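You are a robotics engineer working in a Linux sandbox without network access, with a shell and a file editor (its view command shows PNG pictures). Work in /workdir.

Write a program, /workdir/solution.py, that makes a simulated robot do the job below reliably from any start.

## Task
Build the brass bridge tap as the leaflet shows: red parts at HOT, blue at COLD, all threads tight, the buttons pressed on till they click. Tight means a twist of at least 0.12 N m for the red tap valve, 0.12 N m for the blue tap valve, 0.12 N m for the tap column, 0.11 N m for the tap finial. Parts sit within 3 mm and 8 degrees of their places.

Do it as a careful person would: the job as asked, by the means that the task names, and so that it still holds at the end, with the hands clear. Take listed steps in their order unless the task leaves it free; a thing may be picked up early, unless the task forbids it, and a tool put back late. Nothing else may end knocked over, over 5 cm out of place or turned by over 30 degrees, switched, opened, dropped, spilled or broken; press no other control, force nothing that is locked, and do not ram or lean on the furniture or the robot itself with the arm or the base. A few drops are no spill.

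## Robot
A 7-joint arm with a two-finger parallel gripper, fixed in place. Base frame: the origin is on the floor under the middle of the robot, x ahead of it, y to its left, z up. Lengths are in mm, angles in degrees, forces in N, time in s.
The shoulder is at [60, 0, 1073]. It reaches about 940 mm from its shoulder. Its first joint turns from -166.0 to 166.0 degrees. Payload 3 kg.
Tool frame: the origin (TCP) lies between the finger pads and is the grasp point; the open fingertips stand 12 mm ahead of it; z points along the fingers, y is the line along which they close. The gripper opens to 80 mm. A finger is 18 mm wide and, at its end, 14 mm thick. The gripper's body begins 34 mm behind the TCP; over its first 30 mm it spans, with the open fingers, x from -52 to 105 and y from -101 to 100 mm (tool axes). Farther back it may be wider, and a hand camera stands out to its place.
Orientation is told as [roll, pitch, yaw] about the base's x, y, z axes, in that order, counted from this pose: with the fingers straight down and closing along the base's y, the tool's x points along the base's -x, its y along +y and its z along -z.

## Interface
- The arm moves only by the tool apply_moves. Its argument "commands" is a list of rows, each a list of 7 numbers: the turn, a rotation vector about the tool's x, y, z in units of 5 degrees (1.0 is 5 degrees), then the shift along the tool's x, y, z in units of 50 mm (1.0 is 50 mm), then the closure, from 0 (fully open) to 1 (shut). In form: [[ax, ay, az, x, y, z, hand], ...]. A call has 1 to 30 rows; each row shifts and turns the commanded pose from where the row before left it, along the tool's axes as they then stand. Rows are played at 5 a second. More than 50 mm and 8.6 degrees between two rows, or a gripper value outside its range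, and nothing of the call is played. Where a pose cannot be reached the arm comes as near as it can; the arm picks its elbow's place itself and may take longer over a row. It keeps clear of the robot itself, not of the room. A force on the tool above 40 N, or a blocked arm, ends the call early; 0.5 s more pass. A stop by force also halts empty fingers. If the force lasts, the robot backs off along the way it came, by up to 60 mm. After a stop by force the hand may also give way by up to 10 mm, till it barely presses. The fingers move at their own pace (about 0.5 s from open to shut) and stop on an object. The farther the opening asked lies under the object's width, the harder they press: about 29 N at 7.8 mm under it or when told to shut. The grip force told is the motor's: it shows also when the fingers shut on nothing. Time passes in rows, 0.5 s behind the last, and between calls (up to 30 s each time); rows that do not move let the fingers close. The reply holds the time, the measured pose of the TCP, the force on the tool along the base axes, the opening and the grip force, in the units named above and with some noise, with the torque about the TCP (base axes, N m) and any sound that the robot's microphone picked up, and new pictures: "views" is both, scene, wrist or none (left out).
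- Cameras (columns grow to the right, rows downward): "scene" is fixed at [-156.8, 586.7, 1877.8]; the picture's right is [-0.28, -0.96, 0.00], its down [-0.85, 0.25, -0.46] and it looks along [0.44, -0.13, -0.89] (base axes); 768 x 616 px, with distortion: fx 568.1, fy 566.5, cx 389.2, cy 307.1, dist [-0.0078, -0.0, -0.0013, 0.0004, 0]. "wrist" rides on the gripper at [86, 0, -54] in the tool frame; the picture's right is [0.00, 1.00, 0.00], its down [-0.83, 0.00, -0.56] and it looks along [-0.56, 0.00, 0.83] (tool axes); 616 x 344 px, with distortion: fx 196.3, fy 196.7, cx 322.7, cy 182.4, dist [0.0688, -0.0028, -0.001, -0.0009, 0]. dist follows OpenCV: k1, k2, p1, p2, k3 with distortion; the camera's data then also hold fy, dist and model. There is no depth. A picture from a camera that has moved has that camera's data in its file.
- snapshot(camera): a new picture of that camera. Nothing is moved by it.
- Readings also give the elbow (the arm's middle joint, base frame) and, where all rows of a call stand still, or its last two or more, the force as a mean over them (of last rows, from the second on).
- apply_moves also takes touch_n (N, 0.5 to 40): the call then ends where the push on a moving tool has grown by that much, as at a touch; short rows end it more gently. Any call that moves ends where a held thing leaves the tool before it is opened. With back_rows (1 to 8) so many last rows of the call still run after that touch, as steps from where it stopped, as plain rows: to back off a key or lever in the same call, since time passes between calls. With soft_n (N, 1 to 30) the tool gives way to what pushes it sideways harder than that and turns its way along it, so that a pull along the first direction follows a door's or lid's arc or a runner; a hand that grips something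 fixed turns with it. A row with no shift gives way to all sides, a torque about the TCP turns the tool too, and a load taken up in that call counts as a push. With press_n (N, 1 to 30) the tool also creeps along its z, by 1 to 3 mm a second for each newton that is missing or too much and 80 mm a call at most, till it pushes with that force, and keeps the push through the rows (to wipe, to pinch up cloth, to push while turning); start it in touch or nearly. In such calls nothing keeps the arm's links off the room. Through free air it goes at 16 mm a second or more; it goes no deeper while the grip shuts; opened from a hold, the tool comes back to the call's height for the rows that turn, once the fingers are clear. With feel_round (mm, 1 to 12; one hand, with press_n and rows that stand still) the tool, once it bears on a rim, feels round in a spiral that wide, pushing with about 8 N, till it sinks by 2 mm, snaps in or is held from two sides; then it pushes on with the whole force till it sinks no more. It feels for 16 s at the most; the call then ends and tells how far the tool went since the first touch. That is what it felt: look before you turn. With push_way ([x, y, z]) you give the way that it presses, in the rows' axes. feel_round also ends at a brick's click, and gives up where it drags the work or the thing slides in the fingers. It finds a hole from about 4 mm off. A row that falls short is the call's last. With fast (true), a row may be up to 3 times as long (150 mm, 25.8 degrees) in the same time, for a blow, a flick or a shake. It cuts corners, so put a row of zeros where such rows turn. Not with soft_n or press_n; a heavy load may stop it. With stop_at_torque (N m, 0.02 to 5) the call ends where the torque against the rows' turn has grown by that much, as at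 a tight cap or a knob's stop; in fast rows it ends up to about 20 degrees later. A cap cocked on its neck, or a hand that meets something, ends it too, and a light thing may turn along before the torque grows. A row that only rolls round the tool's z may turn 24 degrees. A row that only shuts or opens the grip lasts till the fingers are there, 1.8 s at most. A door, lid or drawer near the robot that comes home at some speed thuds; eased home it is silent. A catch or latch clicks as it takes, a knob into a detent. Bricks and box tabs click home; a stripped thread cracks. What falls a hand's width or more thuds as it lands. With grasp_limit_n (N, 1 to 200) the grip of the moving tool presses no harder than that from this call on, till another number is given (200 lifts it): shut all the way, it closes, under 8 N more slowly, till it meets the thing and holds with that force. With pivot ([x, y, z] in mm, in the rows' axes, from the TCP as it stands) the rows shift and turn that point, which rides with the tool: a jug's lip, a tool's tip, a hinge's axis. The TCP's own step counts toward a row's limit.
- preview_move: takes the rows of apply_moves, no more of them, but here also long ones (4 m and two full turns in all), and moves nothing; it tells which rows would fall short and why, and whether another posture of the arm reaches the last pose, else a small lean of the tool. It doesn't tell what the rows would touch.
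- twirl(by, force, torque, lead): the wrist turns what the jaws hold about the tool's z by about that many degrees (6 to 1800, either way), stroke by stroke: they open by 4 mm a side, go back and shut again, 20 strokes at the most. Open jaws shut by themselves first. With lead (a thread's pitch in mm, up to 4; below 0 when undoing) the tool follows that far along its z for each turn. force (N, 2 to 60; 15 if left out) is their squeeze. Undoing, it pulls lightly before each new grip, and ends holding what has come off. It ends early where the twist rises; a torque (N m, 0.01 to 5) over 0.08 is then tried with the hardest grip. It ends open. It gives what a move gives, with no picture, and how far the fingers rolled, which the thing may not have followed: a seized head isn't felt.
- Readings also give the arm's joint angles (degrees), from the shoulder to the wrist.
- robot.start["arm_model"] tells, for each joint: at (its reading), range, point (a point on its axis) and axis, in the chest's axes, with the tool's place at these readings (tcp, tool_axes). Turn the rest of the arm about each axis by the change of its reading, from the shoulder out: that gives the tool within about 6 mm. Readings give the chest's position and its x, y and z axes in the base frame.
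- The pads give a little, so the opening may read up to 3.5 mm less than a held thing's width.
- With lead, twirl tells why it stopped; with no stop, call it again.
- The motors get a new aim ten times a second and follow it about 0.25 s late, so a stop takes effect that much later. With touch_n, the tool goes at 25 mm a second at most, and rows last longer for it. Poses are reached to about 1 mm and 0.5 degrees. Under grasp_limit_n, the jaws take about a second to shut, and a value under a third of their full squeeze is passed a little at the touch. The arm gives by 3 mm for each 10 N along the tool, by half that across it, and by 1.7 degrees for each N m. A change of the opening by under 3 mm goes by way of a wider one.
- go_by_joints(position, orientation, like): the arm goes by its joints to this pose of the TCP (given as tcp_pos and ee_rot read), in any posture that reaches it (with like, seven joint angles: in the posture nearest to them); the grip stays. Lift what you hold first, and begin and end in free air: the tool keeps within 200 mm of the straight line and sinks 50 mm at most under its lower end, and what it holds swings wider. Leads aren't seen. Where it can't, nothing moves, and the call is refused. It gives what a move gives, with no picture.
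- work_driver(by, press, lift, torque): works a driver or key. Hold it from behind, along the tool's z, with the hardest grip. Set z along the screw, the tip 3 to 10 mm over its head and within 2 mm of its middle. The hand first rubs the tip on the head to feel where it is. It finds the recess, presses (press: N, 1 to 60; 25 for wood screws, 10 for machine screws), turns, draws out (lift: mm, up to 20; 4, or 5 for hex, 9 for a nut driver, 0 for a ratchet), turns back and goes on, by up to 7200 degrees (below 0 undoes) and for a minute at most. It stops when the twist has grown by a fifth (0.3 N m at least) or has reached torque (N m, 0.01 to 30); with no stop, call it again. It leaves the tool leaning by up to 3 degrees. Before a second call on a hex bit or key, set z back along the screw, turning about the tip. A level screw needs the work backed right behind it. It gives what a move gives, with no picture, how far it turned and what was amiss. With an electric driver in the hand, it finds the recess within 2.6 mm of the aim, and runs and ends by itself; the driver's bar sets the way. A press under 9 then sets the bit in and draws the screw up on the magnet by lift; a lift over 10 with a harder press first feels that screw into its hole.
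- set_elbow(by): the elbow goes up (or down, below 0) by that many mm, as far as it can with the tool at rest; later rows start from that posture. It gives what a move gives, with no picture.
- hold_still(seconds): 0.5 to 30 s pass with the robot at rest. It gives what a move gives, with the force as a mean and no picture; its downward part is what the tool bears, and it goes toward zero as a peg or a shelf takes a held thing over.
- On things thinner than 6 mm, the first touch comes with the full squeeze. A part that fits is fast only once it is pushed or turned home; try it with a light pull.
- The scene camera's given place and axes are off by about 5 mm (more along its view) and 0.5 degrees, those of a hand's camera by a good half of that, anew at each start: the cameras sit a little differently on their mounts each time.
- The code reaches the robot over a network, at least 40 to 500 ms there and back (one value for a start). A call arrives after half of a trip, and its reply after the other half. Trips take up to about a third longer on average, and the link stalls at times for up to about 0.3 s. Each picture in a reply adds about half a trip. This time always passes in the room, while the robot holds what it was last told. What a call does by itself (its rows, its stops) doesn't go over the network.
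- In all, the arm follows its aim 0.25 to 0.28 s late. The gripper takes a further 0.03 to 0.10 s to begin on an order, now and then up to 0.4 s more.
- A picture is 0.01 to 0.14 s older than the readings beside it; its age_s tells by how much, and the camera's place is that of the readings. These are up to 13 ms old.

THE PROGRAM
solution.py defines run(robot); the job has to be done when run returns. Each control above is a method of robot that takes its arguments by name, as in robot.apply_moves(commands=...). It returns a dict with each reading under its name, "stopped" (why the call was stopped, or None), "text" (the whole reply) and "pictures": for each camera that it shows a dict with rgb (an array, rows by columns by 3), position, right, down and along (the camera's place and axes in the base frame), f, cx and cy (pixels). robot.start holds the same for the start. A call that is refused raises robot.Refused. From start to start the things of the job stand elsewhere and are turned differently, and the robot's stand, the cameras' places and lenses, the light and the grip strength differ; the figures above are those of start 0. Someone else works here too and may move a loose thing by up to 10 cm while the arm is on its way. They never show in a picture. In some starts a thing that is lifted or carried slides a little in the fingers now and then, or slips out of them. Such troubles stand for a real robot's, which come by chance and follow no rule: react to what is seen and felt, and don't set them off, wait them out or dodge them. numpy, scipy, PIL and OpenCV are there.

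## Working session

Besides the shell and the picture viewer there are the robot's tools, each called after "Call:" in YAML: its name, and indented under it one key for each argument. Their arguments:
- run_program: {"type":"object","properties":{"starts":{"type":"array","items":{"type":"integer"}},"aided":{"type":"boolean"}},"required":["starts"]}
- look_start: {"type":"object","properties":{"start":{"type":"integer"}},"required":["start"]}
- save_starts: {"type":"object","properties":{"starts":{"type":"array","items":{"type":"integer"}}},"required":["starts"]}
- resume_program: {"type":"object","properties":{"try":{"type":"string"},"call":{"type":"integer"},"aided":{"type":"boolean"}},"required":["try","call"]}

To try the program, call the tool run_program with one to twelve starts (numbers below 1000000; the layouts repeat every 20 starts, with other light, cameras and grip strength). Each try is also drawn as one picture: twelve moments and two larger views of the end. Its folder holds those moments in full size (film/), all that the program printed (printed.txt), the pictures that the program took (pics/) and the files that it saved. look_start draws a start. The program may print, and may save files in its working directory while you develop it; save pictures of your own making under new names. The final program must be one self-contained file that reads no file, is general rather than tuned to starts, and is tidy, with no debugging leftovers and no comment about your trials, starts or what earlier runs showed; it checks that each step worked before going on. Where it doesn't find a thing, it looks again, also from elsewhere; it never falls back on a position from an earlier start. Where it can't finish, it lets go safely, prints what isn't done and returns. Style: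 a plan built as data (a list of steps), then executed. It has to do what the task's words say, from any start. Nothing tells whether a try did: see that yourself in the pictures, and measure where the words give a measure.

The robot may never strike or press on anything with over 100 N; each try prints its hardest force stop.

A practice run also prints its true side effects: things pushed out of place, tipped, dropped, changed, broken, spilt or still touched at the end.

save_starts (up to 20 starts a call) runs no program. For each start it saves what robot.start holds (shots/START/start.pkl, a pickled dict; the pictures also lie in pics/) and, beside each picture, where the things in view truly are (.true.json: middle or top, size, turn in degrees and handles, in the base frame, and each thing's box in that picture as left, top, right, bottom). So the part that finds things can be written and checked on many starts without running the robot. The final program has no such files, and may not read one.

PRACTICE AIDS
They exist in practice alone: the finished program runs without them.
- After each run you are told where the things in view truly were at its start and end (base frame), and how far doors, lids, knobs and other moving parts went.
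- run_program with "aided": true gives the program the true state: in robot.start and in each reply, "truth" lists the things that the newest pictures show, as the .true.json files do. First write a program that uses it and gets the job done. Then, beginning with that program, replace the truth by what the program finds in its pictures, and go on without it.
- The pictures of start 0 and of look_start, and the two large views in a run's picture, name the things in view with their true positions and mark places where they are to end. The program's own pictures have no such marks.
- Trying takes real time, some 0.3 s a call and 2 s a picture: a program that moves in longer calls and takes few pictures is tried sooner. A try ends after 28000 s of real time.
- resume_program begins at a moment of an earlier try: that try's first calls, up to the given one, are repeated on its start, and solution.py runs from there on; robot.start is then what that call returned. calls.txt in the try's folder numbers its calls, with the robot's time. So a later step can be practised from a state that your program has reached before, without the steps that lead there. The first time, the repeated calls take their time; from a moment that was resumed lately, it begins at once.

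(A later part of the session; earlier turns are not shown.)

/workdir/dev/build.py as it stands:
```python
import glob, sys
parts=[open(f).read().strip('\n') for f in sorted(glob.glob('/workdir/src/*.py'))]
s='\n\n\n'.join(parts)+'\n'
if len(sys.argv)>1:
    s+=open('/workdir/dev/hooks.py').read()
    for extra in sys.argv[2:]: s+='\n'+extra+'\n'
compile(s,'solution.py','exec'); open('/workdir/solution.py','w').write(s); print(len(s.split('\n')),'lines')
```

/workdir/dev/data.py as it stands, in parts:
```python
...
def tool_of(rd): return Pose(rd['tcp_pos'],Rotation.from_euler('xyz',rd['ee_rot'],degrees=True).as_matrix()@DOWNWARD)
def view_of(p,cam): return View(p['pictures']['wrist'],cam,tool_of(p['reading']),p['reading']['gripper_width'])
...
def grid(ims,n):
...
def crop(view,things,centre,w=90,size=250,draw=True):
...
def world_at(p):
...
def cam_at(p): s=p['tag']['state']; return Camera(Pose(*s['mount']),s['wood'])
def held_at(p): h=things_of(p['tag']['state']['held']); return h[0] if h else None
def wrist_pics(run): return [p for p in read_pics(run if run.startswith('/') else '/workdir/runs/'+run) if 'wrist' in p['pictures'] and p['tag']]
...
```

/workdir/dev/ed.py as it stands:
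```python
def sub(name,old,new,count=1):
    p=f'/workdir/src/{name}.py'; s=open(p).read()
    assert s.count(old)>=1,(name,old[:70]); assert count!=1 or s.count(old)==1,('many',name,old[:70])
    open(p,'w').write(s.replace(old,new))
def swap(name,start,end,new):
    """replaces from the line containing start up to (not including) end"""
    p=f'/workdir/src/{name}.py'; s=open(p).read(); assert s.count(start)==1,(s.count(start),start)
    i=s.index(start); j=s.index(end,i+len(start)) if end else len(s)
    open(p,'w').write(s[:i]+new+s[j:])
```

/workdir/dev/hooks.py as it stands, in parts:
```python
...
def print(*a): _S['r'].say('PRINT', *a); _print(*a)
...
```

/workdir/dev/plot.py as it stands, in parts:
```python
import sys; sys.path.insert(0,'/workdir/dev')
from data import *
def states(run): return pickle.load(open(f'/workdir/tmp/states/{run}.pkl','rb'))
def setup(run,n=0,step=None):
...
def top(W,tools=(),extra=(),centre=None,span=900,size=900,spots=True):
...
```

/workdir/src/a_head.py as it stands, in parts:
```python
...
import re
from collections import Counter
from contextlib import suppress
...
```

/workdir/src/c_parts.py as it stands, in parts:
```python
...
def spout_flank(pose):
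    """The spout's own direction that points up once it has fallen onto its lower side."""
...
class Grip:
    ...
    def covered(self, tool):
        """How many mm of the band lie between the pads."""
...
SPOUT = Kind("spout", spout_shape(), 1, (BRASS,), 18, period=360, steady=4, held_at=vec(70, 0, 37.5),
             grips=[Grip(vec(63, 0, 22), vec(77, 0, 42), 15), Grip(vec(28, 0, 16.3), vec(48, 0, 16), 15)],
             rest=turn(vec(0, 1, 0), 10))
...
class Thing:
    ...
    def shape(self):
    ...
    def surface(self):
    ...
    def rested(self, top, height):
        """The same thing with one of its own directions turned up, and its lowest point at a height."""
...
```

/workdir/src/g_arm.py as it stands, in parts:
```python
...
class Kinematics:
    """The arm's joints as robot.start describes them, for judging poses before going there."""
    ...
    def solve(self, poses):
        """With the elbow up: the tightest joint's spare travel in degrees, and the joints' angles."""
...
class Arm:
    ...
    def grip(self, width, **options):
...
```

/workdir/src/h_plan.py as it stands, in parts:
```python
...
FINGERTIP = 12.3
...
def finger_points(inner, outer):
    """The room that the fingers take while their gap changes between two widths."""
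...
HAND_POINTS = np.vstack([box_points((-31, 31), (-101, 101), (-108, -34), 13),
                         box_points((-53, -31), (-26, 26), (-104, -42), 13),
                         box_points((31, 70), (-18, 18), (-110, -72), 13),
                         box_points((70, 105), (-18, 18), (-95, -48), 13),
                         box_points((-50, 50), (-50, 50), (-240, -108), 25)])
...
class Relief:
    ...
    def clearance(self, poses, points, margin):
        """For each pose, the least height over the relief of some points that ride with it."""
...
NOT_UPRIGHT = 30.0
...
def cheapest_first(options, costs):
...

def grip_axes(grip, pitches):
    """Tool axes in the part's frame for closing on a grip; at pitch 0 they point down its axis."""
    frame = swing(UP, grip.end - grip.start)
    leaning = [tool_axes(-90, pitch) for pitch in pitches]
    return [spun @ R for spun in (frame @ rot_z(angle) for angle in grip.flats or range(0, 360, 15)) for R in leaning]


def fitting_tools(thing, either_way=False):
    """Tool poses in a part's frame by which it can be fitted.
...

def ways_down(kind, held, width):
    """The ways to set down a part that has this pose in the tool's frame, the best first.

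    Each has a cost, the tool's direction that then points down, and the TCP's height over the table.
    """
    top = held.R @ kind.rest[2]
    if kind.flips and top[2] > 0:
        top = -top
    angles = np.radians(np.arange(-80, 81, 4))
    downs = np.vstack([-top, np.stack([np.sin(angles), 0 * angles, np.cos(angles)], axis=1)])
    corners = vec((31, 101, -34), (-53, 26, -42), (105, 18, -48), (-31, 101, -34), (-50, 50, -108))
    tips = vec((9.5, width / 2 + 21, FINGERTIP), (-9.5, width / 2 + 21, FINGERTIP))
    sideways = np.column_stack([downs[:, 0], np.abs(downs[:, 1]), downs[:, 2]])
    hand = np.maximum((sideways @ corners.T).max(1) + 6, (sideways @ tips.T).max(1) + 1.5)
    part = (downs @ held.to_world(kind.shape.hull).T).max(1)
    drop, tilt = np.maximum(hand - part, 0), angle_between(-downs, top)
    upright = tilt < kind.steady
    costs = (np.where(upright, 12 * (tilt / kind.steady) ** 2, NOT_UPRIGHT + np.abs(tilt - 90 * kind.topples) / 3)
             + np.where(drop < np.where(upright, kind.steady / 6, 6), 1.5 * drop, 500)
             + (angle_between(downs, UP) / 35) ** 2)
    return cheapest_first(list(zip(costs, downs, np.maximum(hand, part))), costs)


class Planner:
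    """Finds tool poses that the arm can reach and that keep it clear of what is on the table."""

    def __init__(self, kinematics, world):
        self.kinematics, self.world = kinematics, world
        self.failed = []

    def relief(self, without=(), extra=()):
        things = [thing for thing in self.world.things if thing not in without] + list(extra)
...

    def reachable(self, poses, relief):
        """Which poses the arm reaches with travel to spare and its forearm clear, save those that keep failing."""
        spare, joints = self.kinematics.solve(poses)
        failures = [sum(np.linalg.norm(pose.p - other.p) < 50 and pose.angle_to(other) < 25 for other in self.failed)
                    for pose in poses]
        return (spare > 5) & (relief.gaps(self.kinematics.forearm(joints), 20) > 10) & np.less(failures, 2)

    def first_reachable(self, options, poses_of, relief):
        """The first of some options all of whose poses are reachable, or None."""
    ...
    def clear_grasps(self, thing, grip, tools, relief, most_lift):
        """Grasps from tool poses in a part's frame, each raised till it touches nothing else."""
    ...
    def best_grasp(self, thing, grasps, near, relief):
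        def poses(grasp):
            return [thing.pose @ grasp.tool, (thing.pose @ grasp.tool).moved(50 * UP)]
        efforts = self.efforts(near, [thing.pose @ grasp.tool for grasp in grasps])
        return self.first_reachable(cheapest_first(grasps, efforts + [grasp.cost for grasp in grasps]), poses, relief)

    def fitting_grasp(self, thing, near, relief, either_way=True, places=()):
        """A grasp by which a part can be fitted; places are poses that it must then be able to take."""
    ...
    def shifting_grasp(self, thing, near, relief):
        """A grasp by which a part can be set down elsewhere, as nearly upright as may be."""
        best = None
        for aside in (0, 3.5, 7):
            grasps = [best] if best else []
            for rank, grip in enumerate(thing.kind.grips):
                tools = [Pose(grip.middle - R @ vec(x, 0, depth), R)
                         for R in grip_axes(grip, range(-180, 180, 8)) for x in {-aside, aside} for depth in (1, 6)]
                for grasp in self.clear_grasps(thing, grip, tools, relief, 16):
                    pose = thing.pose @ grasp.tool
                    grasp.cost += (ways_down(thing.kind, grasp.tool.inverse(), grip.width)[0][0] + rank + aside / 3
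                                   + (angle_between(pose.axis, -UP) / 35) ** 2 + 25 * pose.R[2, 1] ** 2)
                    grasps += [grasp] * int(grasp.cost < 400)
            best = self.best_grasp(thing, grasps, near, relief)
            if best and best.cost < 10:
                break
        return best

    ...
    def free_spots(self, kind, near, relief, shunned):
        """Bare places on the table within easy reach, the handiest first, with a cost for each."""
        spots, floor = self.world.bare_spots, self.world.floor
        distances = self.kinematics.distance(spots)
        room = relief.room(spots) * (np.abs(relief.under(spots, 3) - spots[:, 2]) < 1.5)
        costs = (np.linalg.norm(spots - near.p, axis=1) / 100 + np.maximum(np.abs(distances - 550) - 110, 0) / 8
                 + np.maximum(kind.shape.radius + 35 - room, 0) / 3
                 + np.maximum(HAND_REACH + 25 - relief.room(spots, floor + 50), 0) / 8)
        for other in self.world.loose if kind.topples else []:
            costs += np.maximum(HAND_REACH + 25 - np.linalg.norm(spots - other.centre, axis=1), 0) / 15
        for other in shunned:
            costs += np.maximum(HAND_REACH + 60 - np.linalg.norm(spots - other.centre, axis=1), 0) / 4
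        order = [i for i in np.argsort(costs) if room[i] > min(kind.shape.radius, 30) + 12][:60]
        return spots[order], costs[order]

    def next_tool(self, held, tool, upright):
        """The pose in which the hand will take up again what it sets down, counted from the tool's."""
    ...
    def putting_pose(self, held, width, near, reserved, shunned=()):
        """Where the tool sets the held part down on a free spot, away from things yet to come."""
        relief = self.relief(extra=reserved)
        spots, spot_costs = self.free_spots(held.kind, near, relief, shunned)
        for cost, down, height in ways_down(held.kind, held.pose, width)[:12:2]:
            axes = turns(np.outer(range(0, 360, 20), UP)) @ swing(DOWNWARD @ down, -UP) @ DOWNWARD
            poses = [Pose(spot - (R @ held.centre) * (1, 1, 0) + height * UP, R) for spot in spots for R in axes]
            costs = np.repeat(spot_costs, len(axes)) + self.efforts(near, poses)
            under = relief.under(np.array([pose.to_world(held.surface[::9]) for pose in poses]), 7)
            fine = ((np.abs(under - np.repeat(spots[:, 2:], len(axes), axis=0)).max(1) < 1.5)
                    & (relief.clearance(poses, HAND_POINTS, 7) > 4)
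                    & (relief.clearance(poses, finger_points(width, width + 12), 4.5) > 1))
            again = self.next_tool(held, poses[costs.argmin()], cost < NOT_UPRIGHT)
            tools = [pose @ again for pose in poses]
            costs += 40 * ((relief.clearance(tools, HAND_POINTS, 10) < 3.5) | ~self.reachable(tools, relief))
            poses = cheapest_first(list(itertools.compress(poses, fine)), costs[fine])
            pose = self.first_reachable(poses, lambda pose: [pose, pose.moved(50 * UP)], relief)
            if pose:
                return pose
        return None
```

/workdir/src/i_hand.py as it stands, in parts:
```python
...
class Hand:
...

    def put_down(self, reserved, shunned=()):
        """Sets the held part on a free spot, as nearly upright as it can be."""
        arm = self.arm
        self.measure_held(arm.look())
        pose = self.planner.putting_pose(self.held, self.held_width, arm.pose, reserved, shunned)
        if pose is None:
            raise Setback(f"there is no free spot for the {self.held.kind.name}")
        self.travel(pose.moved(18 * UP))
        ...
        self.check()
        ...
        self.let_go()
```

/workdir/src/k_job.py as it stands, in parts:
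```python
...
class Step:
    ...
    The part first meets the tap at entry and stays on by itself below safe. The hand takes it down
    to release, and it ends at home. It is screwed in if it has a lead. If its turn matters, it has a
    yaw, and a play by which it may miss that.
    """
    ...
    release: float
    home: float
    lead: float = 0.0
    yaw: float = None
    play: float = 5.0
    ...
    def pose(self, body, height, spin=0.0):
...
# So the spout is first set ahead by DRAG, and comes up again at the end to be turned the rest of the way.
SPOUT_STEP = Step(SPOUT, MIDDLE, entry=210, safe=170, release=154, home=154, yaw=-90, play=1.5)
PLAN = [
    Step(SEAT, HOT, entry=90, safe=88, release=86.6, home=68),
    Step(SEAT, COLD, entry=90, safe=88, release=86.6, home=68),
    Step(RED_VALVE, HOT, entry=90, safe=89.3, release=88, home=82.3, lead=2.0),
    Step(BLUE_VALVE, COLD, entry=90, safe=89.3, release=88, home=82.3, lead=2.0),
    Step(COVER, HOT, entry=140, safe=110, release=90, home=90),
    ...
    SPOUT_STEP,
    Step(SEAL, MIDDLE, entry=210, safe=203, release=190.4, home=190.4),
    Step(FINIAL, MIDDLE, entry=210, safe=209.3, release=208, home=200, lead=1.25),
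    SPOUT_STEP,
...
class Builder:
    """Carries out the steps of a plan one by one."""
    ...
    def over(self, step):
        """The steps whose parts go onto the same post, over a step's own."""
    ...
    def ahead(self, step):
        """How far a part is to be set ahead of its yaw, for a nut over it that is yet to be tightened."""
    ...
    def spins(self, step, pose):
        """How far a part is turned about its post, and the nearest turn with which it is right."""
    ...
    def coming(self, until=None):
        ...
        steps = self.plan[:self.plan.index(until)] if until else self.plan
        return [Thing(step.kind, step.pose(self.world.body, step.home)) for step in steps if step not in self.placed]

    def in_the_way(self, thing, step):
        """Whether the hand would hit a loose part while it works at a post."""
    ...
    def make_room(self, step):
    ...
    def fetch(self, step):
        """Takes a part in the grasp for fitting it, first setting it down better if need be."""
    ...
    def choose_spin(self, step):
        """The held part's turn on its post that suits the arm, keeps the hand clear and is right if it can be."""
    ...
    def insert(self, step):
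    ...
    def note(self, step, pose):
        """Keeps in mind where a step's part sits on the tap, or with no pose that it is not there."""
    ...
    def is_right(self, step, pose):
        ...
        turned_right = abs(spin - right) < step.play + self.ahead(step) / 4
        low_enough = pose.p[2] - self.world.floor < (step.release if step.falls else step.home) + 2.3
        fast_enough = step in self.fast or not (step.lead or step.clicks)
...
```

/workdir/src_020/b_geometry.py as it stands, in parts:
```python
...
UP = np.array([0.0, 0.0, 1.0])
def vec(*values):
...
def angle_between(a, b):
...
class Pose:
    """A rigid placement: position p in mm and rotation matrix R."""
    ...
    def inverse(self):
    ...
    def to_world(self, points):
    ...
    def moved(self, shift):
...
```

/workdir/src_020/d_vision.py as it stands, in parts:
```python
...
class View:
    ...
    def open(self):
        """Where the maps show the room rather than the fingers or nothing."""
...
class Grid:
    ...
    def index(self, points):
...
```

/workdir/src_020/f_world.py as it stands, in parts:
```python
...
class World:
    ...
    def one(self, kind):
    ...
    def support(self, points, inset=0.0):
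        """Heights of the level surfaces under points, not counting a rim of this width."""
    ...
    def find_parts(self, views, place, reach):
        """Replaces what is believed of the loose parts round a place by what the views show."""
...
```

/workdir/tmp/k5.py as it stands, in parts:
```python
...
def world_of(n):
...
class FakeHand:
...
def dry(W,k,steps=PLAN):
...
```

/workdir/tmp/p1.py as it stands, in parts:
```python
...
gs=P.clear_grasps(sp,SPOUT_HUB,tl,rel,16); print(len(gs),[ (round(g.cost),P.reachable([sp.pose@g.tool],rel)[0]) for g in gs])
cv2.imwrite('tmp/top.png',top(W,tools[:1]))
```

```bash
cd /workdir; cat > tmp/p3.py <<'EOF'
import sys; sys.path.insert(0,'/workdir/dev')
from plot import *
S=[s for s in states('021_start34') if s['tag']['step']==12]
for i,s in enumerate(S[:14]): print(i,s['n'],s['tag']['by'][:3],len(s['tag']['state']['held']))
s=[s for s in S if s['tag']['by'][0]=='put_down'][0]
W,k,_=setup('021_start34',n=s['n']); P=Planner(k,W); held=held_at(s); near=tool_of(s['reading'])
for c,d,h in ways_down(SPOUT,held.pose,15)[:12]: print(round(c,1),d.round(2),round(h,1))
res=[Thing(st.kind,st.pose(W.body,st.home)) for st in PLAN[12:15]]
relief=P.relief(extra=res); spots,sc=P.free_spots(SPOUT,near,relief,()); print(spots[:60:4].round(),sc[:60:4].round())
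p=P.putting_pose(held,15,near,res); t=Thing(SPOUT,p@held.pose); print(p.p,t.pose.tilt)
W0,_,s0=setup('021_start34',n=S[0]['n'])
im=top(W0,[p],[t])
cv2.imwrite('tmp/top.png',im)
# lying
s=[s for s in S if s['tag']['by'][0]=='put_down'][3]; i=S.index(s)
s=S[i+3]; print(s['tag']['by'])
s=S[i+2]
W=world_at(S[i-1]); W.bare_spots=W0.bare_spots; sp=W.one(SPOUT); print(sp.pose.tilt, angle_between(sp.pose.R[2],spout_flank(sp.pose)))
EOF
python tmp/p3.py
```

```text
0 327 ['inspect', 'fetch', 'carry_out'] 0
1 329 ['inspect', 'fetch', 'carry_out'] 0
2 336 ['put_down', 'shift', 'fetch'] 1
3 344 ['inspect', 'fetch', 'carry_out'] 0
4 346 ['inspect', 'fetch', 'carry_out'] 0
5 348 ['inspect', 'fetch', 'carry_out'] 0
6 350 ['inspect', 'fetch', 'carry_out'] 0
7 357 ['put_down', 'shift', 'fetch'] 1
8 363 ['inspect', 'fetch', 'carry_out'] 0
9 365 ['inspect', 'fetch', 'carry_out'] 0
10 372 ['put_down', 'shift', 'fetch'] 1
11 378 ['inspect', 'fetch', 'carry_out'] 0
12 380 ['inspect', 'fetch', 'carry_out'] 0
13 386 ['put_down', 'shift', 'fetch'] 1
0.2 [0.02 0.25 0.97] 21.2
38.1 [-0.98 -0.    0.17] 55.9
38.8 [-0.97 -0.    0.24] 56.3
38.8 [0.98 0.   0.17] 118.3
39.6 [0.97 0.   0.24] 117.7
39.6 [-0.95 -0.    0.31] 56.4
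40.4 [0.95 0.   0.31] 116.5
40.5 [-0.93 -0.    0.37] 56.2
41.3 [0.93 0.   0.37] 114.7
41.3 [-0.9  -0.    0.44] 55.8
42.1 [0.9  0.   0.44] 112.4
42.2 [-0.87 -0.    0.5 ] 55.1
[[636. 302. 916.]
 [651. 302. 916.]
 [591. 302. 916.]
 [606. 287. 916.]
 [576. 332. 916.]
 [561. 317. 916.]
 [681. 287. 916.]
 [561. 302. 916.]
 [561. 332. 916.]
 [576. 347. 916.]
 [666. 257. 916.]
 [696. 287. 916.]
 [651. 257. 916.]
 [546. 332. 916.]
 [636. 257. 916.]] [13. 17. 18. 19. 21. 22. 23. 24. 25. 26. 27. 28. 28. 29. 30.]
[627.05937974 334.06620481 937.09956038] 9.999999999999975
['put_down', 'shift', 'fetch', 'carry_out']
88.78361906406873 8.509790227734419
```

View /workdir/tmp/top.png

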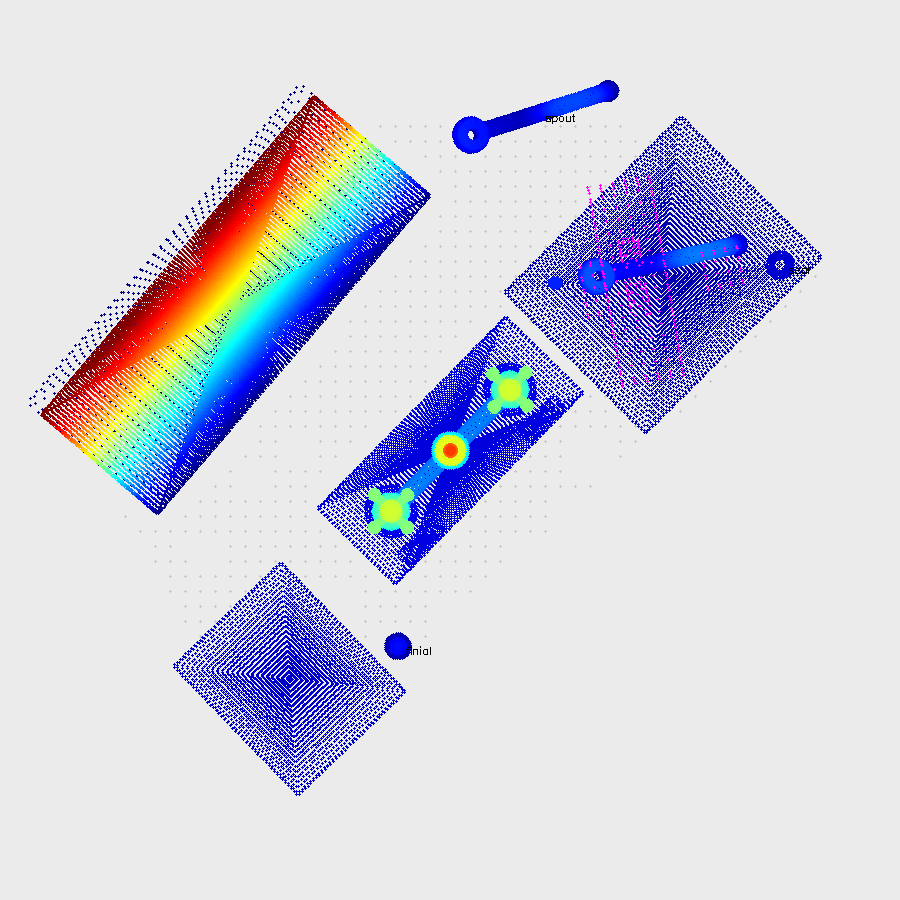

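```bash
cd /workdir; cat > tmp/p4.py <<'EOF'
import sys; sys.path.insert(0,'/workdir/dev')
from plot import *
S=[s for s in states('021_start34') if s['tag']['step']==12]
W0,k,s0=setup('021_start34',n=S[0]['n'])
s=S[12]; W=world_at(s); W.bare_spots=W0.bare_spots; P=Planner(k,W); near=tool_of(s['reading'])
sp=W.one(SPOUT); r=sp.rested(spout_flank(sp.pose),W.support(sp.pose.p)); sp.pose=r.pose
print(sp.pose.p,sp.pose.tilt, angle_between(sp.pose.R[2],spout_flank(sp.pose)))
rel=P.relief([sp]); T=fitting_tools(sp); tools=[sp.pose@t for t in T]
print('fit',tools[0].p,angle_between(tools[0].axis,-UP),rel.clearance(tools,HAND_POINTS,7),rel.clearance(tools,finger_points(18,20),1.5),k.solve(tools),P.reachable(tools,rel))
print(P.clear_grasps(sp,SPOUT.grips[0],T,rel,2.0), SPOUT.grips[0].covered(T[0]))
cv2.imwrite('tmp/top.png',top(W,tools))
p=P.putting_pose(Thing(SPOUT,Pose((-66.1,-39,3.7),held_at(S[13]).pose.R)),15,near,[])
h=held_at(S[13]); print(P.next_tool(h,p,False).p)
EOF
python tmp/p4.py
```

```text
[558.55618214 314.29448696 935.85330596] 96.43972309979327 0.0
fit [634.43595736 300.60459595 933.89203182] 38.87113205959868 [10.02111816] [1.83911133] (array([13.66891134]), array([[ 26.51594082,  61.0038051 ,   0.        ,  41.66891134,   3.15907496, 116.06805512,   7.2186533 ]])) [ True]
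[Grasp(tool=<load.Pose object at 0x7f45776424b0>, grip=Grip(start=array([63.,  0., 22.]), end=array([77.,  0., 42.]), width=15, flats=(), clear_width=0.0, slack=4.5), opening=29, cost=0.0, slide=None), Grasp(tool=<load.Pose object at 0x7f4577642f30>, grip=Grip(start=array([63.,  0., 22.]), end=array([77.,  0., 42.]), width=15, flats=(), clear_width=0.0, slack=4.5), opening=24, cost=3.0, slide=None), Grasp(tool=<load.Pose object at 0x7f4577643bf0>, grip=Grip(start=array([63.,  0., 22.]), end=array([77.,  0., 42.]), width=15, flats=(), clear_width=0.0, slack=4.5), opening=20, cost=10.0, slide=None)] 18.30983342360055
[ 1.08151165 -0.12867873  2.77669215]
```

View /workdir/tmp/top.png

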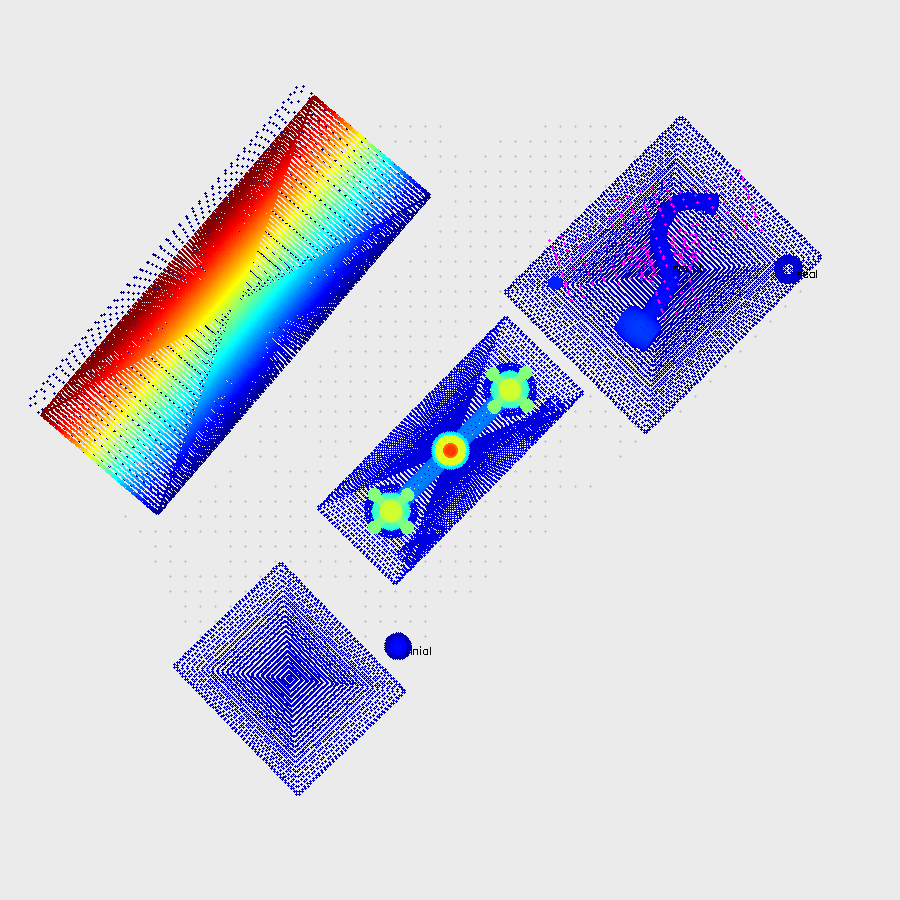

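```bash
cd /workdir; cat > tmp/p5.py <<'EOF'
import sys; sys.path.insert(0,'/workdir/dev')
from plot import *
ps=[p for p in wrist_pics('021_start34') if p['tag']['step']==12]
k=Kinematics(pickle.load(open('runs/021_start34/start.pkl','rb')))
ims=[]
for i in (8,11,14,17):
    a,b=ps[i],ps[i+1]; W=world_at(b); cam=cam_at(b); vs=[view_of(a,cam),view_of(b,cam)]; sp=W.one(SPOUT)
    W.find_parts(vs,sp.centre,50+sp.shape.radius); sp=W.one(SPOUT); P=Planner(k,W)
    rel=P.relief([sp]); T=fitting_tools(sp); tools=[sp.pose@t for t in T]
    print(sp.pose.p.round(1),round(sp.pose.tilt,1), angle_between(sp.pose.R[2],spout_flank(sp.pose)).round(2),sp.surface[:,2].min()-W.floor,rel.clearance(tools,finger_points(18,20),1.5),P.reachable(tools,rel),k.solve(tools)[0], bool(P.fitting_grasp(sp,vs[1].tool,rel,False)))
    ims+=[crop(v,[sp],sp.centre,220,330) for v in vs]
cv2.imwrite('tmp/top.png',grid(ims,4))
EOF
python tmp/p5.py
```

```text
[557.5 308.4 935.9] 96.4 0.0 12.032385240866347 [1.83911133] [ True] [15.57131688] False
[560.7 315.7 935.9] 96.4 0.0 12.032385240866347 [1.83911133] [ True] [10.82395649] False
[562.3 314.6 935.9] 96.4 0.0 12.032385240866233 [1.83911133] [ True] [9.43252834] False
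[562.2 313.9 935.9] 96.4 0.0 12.032385240866233 [1.83911133] [ True] [8.96019074] False
```

View /workdir/tmp/top.png

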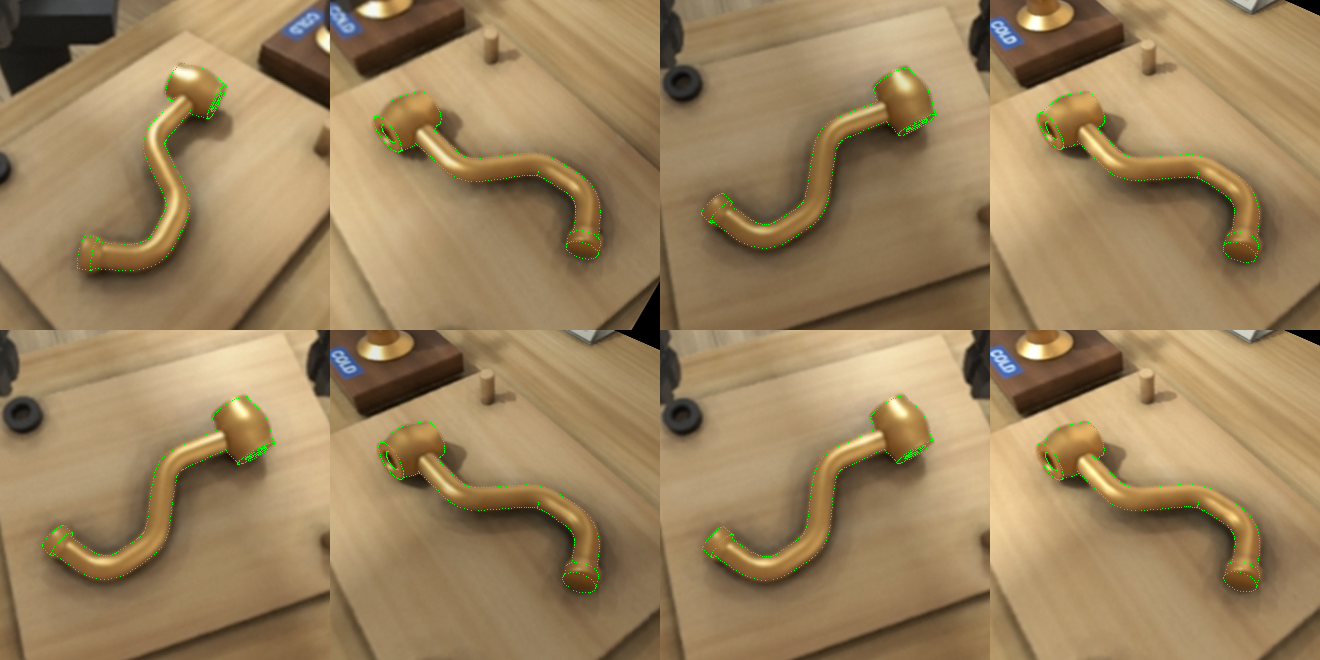

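```bash
cd /workdir; cat > tmp/e3.py <<'EOF'
import sys; sys.path.insert(0,'dev')
from ed import *
swap('h_plan','def ways_down(kind, held, width):','class Planner:','''def ways_down(kind, held, width, margin):
    """The ways to set down a part that has this pose in the tool's frame, the best first.

    Each has a cost, the tool's direction that then points down, and the TCP's height over the table,
    which the fingers keep off by the margin.
    """
    top = held.R @ kind.rest[2]
    if kind.flips and top[2] > 0:
        top = -top
    angles = np.radians(np.arange(-80, 81, 4))
    downs = np.vstack([-top, np.stack([np.sin(angles), 0 * angles, np.cos(angles)], axis=1)])
    corners = vec((31, 101, -34), (-53, 26, -42), (105, 18, -48), (-31, 101, -34), (-50, 50, -108))
    tips = vec((9.5, width / 2 + 21, FINGERTIP), (-9.5, width / 2 + 21, FINGERTIP))
    sideways = np.column_stack([downs[:, 0], np.abs(downs[:, 1]), downs[:, 2]])
    hand = np.maximum((sideways @ corners.T).max(1) + 4.5, (sideways @ tips.T).max(1)) + margin
    part = (downs @ held.to_world(kind.shape.hull).T).max(1)
    drop, tilt = np.maximum(hand - part, 0), angle_between(-downs, top)
    upright = tilt < kind.steady
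    fall = part - downs @ held.to_world(kind.shape.centre)
    costs = (np.where(upright, 12 * (tilt / kind.steady) ** 2, NOT_UPRIGHT + (fall if kind.topples else tilt) / 3)
             + np.where(drop < np.where(upright, kind.steady / 6 + 1, 6), 1.5 * drop, 500)
             + (angle_between(downs, UP) / 35) ** 2)
    return cheapest_first(list(zip(costs, downs, np.maximum(hand, part))), costs)


''')
sub('h_plan','''                    grasp.cost += (ways_down(thing.kind, grasp.tool.inverse(), grip.width)[0][0] + rank + aside / 3
                                   + (angle_between(pose.axis, -UP) / 35) ** 2 + 25 * pose.R[2, 1] ** 2)''','''                    grasp.cost += (ways_down(thing.kind, grasp.tool.inverse(), grip.width, 3)[0][0] + rank + aside / 3
                                   + (angle_between(pose.axis, -UP) / 35) ** 2 + 25 * pose.R[2, 1] ** 2)''')
sub('h_plan','ways_down(held.kind, held.pose, width)[:12:2]','ways_down(held.kind, held.pose, width, 1)[:12:2]')
sub('h_plan','''            fine = ((np.abs(under - np.repeat(spots[:, 2:], len(axes), axis=0)).max(1) < 1.5)
                    & (relief.clearance(poses, HAND_POINTS, 7) > 4)
                    & (relief.clearance(poses, finger_points(width, width + 12), 4.5) > 1))''','''            fine = ((np.abs(under - np.repeat(spots[:, 2:], len(axes), axis=0)).max(1) < 1.5)
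                    & (relief.clearance(poses, HAND_POINTS, 7) > 4)
                    & (relief.clearance(poses, finger_points(width, width + 12), 4.5) > 0.5))''')
sub('h_plan','''    def reachable(self, poses, relief):
        """Which poses the arm reaches with travel to spare''','''    def reachable(self, poses, relief, spare=5):
        """Which poses the arm reaches with degrees to spare''')
sub('h_plan','''        spare, joints = self.kinematics.solve(poses)''','''        travel, joints = self.kinematics.solve(poses)''')
sub('h_plan','''return (spare > 5) & (relief''','''return (travel > spare) & (relief''')
sub('h_plan','''            costs += 40 * ((relief.clearance(tools, HAND_POINTS, 10) < 3.5) | ~self.reachable(tools, relief))
            poses = cheapest_first(list(itertools.compress(poses, fine)), costs[fine])
            pose = self.first_reachable(poses, lambda pose: [pose, pose.moved(50 * UP)], relief)
            if pose:
                return pose
''','''            reachable = self.reachable([end for tool in tools for end in with_lift(tool)], relief, spare=15)
            costs += 40 * ((relief.clearance(tools, HAND_POINTS, 10) < 3.5) | ~reachable.reshape(-1, 2).all(1))
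            poses = cheapest_first(list(itertools.compress(poses, fine)), costs[fine])
            pose = self.first_reachable(poses, with_lift, relief)
            if pose:
                self.used_spots[held.kind].append(pose.to_world(held.centre))
                return pose
''')
sub('h_plan','''        def poses(grasp):
            return [thing.pose @ grasp.tool, (thing.pose @ grasp.tool).moved(50 * UP)]
        efforts = self.efforts(near, [thing.pose @ grasp.tool for grasp in grasps])
        return self.first_reachable(cheapest_first(grasps, efforts + [grasp.cost for grasp in grasps]), poses, relief)
''','''        efforts = self.efforts(near, [thing.pose @ grasp.tool for grasp in grasps])
        grasps = cheapest_first(grasps, efforts + [grasp.cost for grasp in grasps])
        return self.first_reachable(grasps, lambda grasp: with_lift(thing.pose @ grasp.tool), relief)
''')
sub('h_plan','''def grip_axes(grip, pitches):''','''def with_lift(pose):
    return [pose, pose.moved(50 * UP)]


def grip_axes(grip, pitches):''')
sub('h_plan','''        self.failed = []
''','''        self.failed = []
        self.used_spots = defaultdict(list)
''')
sub('a_head','import Counter','import Counter, defaultdict')
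sub('h_plan','''        order = [i for i in np.argsort(costs) if room''','''        for spot in self.used_spots[kind]:
            costs += 12 * (np.linalg.norm((spots - spot)[:, :2], axis=1) < 40)
        order = [i for i in np.argsort(costs) if room''')
# steps
sub('k_job','''    to release, and it ends at home. It is screwed in if it has a lead. If its turn matters, it has a
    yaw, and a play by which it may miss that.''','''    to release, and it ends at home, or seems to by up to rise. It is screwed in if it has a lead.
    If its turn matters, it has a yaw, and a play by which it may miss that.''')
sub('k_job','''    home: float
    lead''','''    home: float
    rise: float = 2.6
    lead''')
sub('k_job','release=154, home=154, yaw=-90','release=154, home=155, rise=6, yaw=-90')
sub('k_job','release=190.4, home=190.4','release=191, home=192.3, rise=3.5')
sub('k_job','release=208, home=200,','release=208, home=200.8,')
sub('k_job','(step.release if step.falls else step.home) + 2.3','(step.release if step.falls else step.home) + step.rise')
swap('k_job','''        return [Thing(step.kind, step.pose(self.world.body, step.home)) for step in steps''','''    def in_the_way''','''        return [Thing(step.kind, step.pose(self.world.body, step.home, spin)) for step in steps
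                if step not in self.placed for spin in ((0,) if step.yaw is None else {0, self.ahead(step)})]

''')
EOF
python tmp/e3.py; python dev/build.py dev; grep -n "PLAN\|wrap(spin" tmp/k5.py tmp/k8.py; cat tmp/k8.py
```

```text
2627 lines
tmp/k5.py:32:def dry(W,k,steps=PLAN):
tmp/k5.py:33:    H=FakeHand(W,k); B=Builder(H,PLAN)
tmp/k5.py:34:    for s in PLAN[:PLAN.index(steps[0])]: B.placed[s]=None
tmp/k5.py:39:                if time.time()-t0>8 or (step.yaw is not None and wrap(spin,step.kind.period)): print('   ',step,'spin',spin,'cpu',round(time.time()-t0))
tmp/k8.py:8:    H=FakeHand(W,k); B=Builder(H,PLAN)
tmp/k8.py:9:    for s in PLAN[:12]: B.placed[s]=None
tmp/k8.py:10:    B.fetch(PLAN[12]); print(H.last); spin=B.choose_spin(PLAN[12]); T=B.tool_for(PLAN[12],154,spin); print(spin,T.p,T.axis,k.solve([T])[:2],H.planner.relief().clearance([T],HAND_POINTS,5),H.planner.relief().clearance([T],HAND_POINTS,13))
import sys; sys.path.insert(0,'/workdir/tmp')
from k5 import *
P=wrist_pics('016_start41'); k=Kinematics(pickle.load(open('runs/016_start41/start.pkl','rb')))
for a,b in((335,337),(350,352)):
    ps=[p for p in P if p['n'] in(a,b)]; W=world_at(ps[0]); W.bare_spots=pickle.load(open('runs/016_start41/bare.pkl','rb')); cam=cam_at(ps[0])
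    sp=W.one(SPOUT); W.find_parts([view_of(p,cam) for p in ps],sp.centre,50+sp.shape.radius); sp=W.one(SPOUT)
    print(vs_truth(sp,ps[1]['truth']),sp.pose.tilt,angle_between(sp.pose.R[2],spout_flank(sp.pose)),sp.clarity)
    H=FakeHand(W,k); B=Builder(H,PLAN)
    for s in PLAN[:12]: B.placed[s]=None
    B.fetch(PLAN[12]); print(H.last); spin=B.choose_spin(PLAN[12]); T=B.tool_for(PLAN[12],154,spin); print(spin,T.p,T.axis,k.solve([T])[:2],H.planner.relief().clearance([T],HAND_POINTS,5),H.planner.relief().clearance([T],HAND_POINTS,13))
```

```bash
cd /workdir; python - <<'EOF'
s=open('tmp/k5.py').read()
i=s.index('def dry(')
s=s[:i]+'''def dry(W,k,steps=PLAN[:-1],before=None):
    H=FakeHand(W,k); B=Builder(H,PLAN)
    for s in PLAN[:PLAN.index(steps[0])]: B.placed[s]=None
    for step in steps:
        for a in range(3):
            try:
                t0=time.time(); B.make_room(step)
                if before and a==0: before(W,step)
                B.fetch(step); spin=B.choose_spin(step); H.held=None; B.note(step,step.pose(W.body,step.home,spin)); B.fast.add(step)
                off=B.spins(step,B.placed[step].pose)
                if time.time()-t0>12 or abs(off[0]-off[1])>1: print('   ',step,'spin',spin,'cpu',round(time.time()-t0))
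                break
            except Setback as e: print('   ',step,'SETBACK',e)
            except Impasse as e: print('   ',step,'IMPASSE',e); break
        else: print('FAILED',step); return
    step=SPOUT_STEP; part=B.placed[step]; spin,right=B.spins(step,part.pose); relief = B.planner.relief([part, *map(B.placed.get, B.over(step))])
    if not B.planner.fitting_grasp(part,H.arm.pose,relief,places=[step.pose(W.body,step.release,a) for a in (spin,right)]): print('FAILED swivel')
if __name__=='__main__':
  for n in map(int,sys.argv[1:]):
    print(n,flush=True); dry(*world_of(n))
'''
open('tmp/k5.py','w').write(s)
EOF
ls tmp/world*.pkl; export OMP_NUM_THREADS=1; (timeout 560 python tmp/k5.py 20 21 22 23 24 25 26 27 28 29 > tmp/d1.txt 2>&1 &) ; timeout 560 python tmp/k5.py 30 31 32 33 34 35 36 37 38 39 > tmp/d2.txt 2>&1; sleep 10; cat tmp/d1.txt tmp/d2.txt | cut -c1-170
```

```text
tmp/world20.pkl
tmp/world21.pkl
tmp/world23.pkl
tmp/world24.pkl
tmp/world25.pkl
tmp/world26.pkl
tmp/world27.pkl
tmp/world28.pkl
tmp/world30.pkl
tmp/world31.pkl
20
     shift column r=851 tilt 0 cost 1 lean 20 at [  0.  -2. 105.] -> lean 20 tilt 0 r=728 moved 185 cpu 1.3
     shift seat r=667 tilt 0 cost 2 lean 12 at [ 0. -0. 16.] -> lean 12 tilt 0 r=623 moved 149 cpu 1.0
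    spout at the middle post spin 369.0 cpu 1
     shift finial r=866 tilt 0 cost 3 lean 20 at [-0. -0. 16.] -> lean 20 tilt 0 r=662 moved 205 cpu 1.4
21
     shift finial r=452 tilt 0 cost 1 lean 0 at [ 0.  0. 15.] -> lean 0 tilt 0 r=629 moved 401 cpu 1.9
     shift seal r=380 tilt 0 cost 3 lean 0 at [ 0.  0. 14.] -> lean 0 tilt 0 r=523 moved 294 cpu 1.7
     shift seal r=477 tilt 0 cost 3 lean 0 at [ 0.  0. 14.] -> lean 0 tilt 0 r=610 moved 178 cpu 1.7
     shift seat r=522 tilt 0 cost 7 lean 20 at [-1. -2. 19.] -> lean 20 tilt 0 r=634 moved 169 cpu 1.7
     shift handle r=373 tilt 36 cost 3 lean 16 at [ 2.  2. 17.] -> lean 44 tilt 8 r=501 moved 181 cpu 1.8
     shift column r=847 tilt 0 cost 1 lean 28 at [ -2.  -2. 104.] -> lean 28 tilt 0 r=662 moved 186 cpu 1.9
22
Traceback (most recent call last):
  File "/workdir/tmp/k5.py", line 51, in <module>
    print(n,flush=True); dry(*world_of(n))
                              ~~~~~~~~^^^
  File "/workdir/tmp/k5.py", line 8, in world_of
    T=things_of(pickle.load(open(f'tmp/world{n}.pkl','rb')))
                            ~~~~^^^^^^^^^^^^^^^^^^^^^^^^^^
FileNotFoundError: [Errno 2] No such file or directory: 'tmp/world22.pkl'
30
     shift spout r=652 tilt 6 cost 0 lean 3 at [69.  0. 38.] -> lean 1 tilt 0 r=625 moved 27 cpu 1.8
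     shift finial r=599 tilt 102 cost 55 lean 16 at [-7.  9.  7.] -> lean 52 tilt 48 r=534 moved 549 cpu 1.8
     shift seal r=711 tilt 0 cost 3 lean 0 at [ 0.  0. 14.] -> lean 0 tilt 0 r=562 moved 240 cpu 1.6
     shift seat r=871 tilt 0 cost 3 lean 28 at [ 0. -0. 17.] -> lean 28 tilt 0 r=685 moved 207 cpu 1.7
    seat at HOT spin 24.0 cpu 15
     shift seat r=680 tilt 0 cost 9 lean 44 at [-3. -3. 17.] -> lean 40 tilt 4 r=469 moved 444 cpu 1.7
     shift red button r=851 tilt 0 cost 3 lean 20 at [ 0. -0. 16.] -> lean 20 tilt 0 r=685 moved 206 cpu 2.1
     shift column r=799 tilt 0 cost 0 lean 12 at [  0.  -0. 100.] -> lean 12 tilt 0 r=715 moved 127 cpu 1.9
31
     shift seal r=781 tilt 0 cost 3 lean 0 at [ 0.  0. 14.] -> lean 0 tilt 0 r=624 moved 262 cpu 1.8
     shift seal r=603 tilt 0 cost 3 lean 0 at [ 0.  0. 14.] -> lean 0 tilt 0 r=586 moved 84 cpu 1.8
     shift seat r=803 tilt 0 cost 1 lean 4 at [-0.  0. 14.] -> lean 4 tilt 0 r=708 moved 121 cpu 1.6
     shift blue valve r=883 tilt 0 cost 2 lean 36 at [-3.  2. 20.] -> lean 36 tilt 0 r=591 moved 350 cpu 1.7
     shift cover r=555 tilt 0 cost 0 lean 12 at [-1. -0. 16.] -> lean 12 tilt 0 r=587 moved 205 cpu 1.7
     shift finial r=858 tilt 0 cost 3 lean 20 at [-0.  0. 16.] -> lean 20 tilt 0 r=587 moved 272 cpu 1.7
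32
Traceback (most recent call last):
  File "/workdir/tmp/k5.py", line 51, in <module>
    print(n,flush=True); dry(*world_of(n))
                              ~~~~~~~~^^^
  File "/workdir/tmp/k5.py", line 8, in world_of
    T=things_of(pickle.load(open(f'tmp/world{n}.pkl','rb')))
                            ~~~~^^^^^^^^^^^^^^^^^^^^^^^^^^
FileNotFoundError: [Errno 2] No such file or directory: 'tmp/world32.pkl'
```

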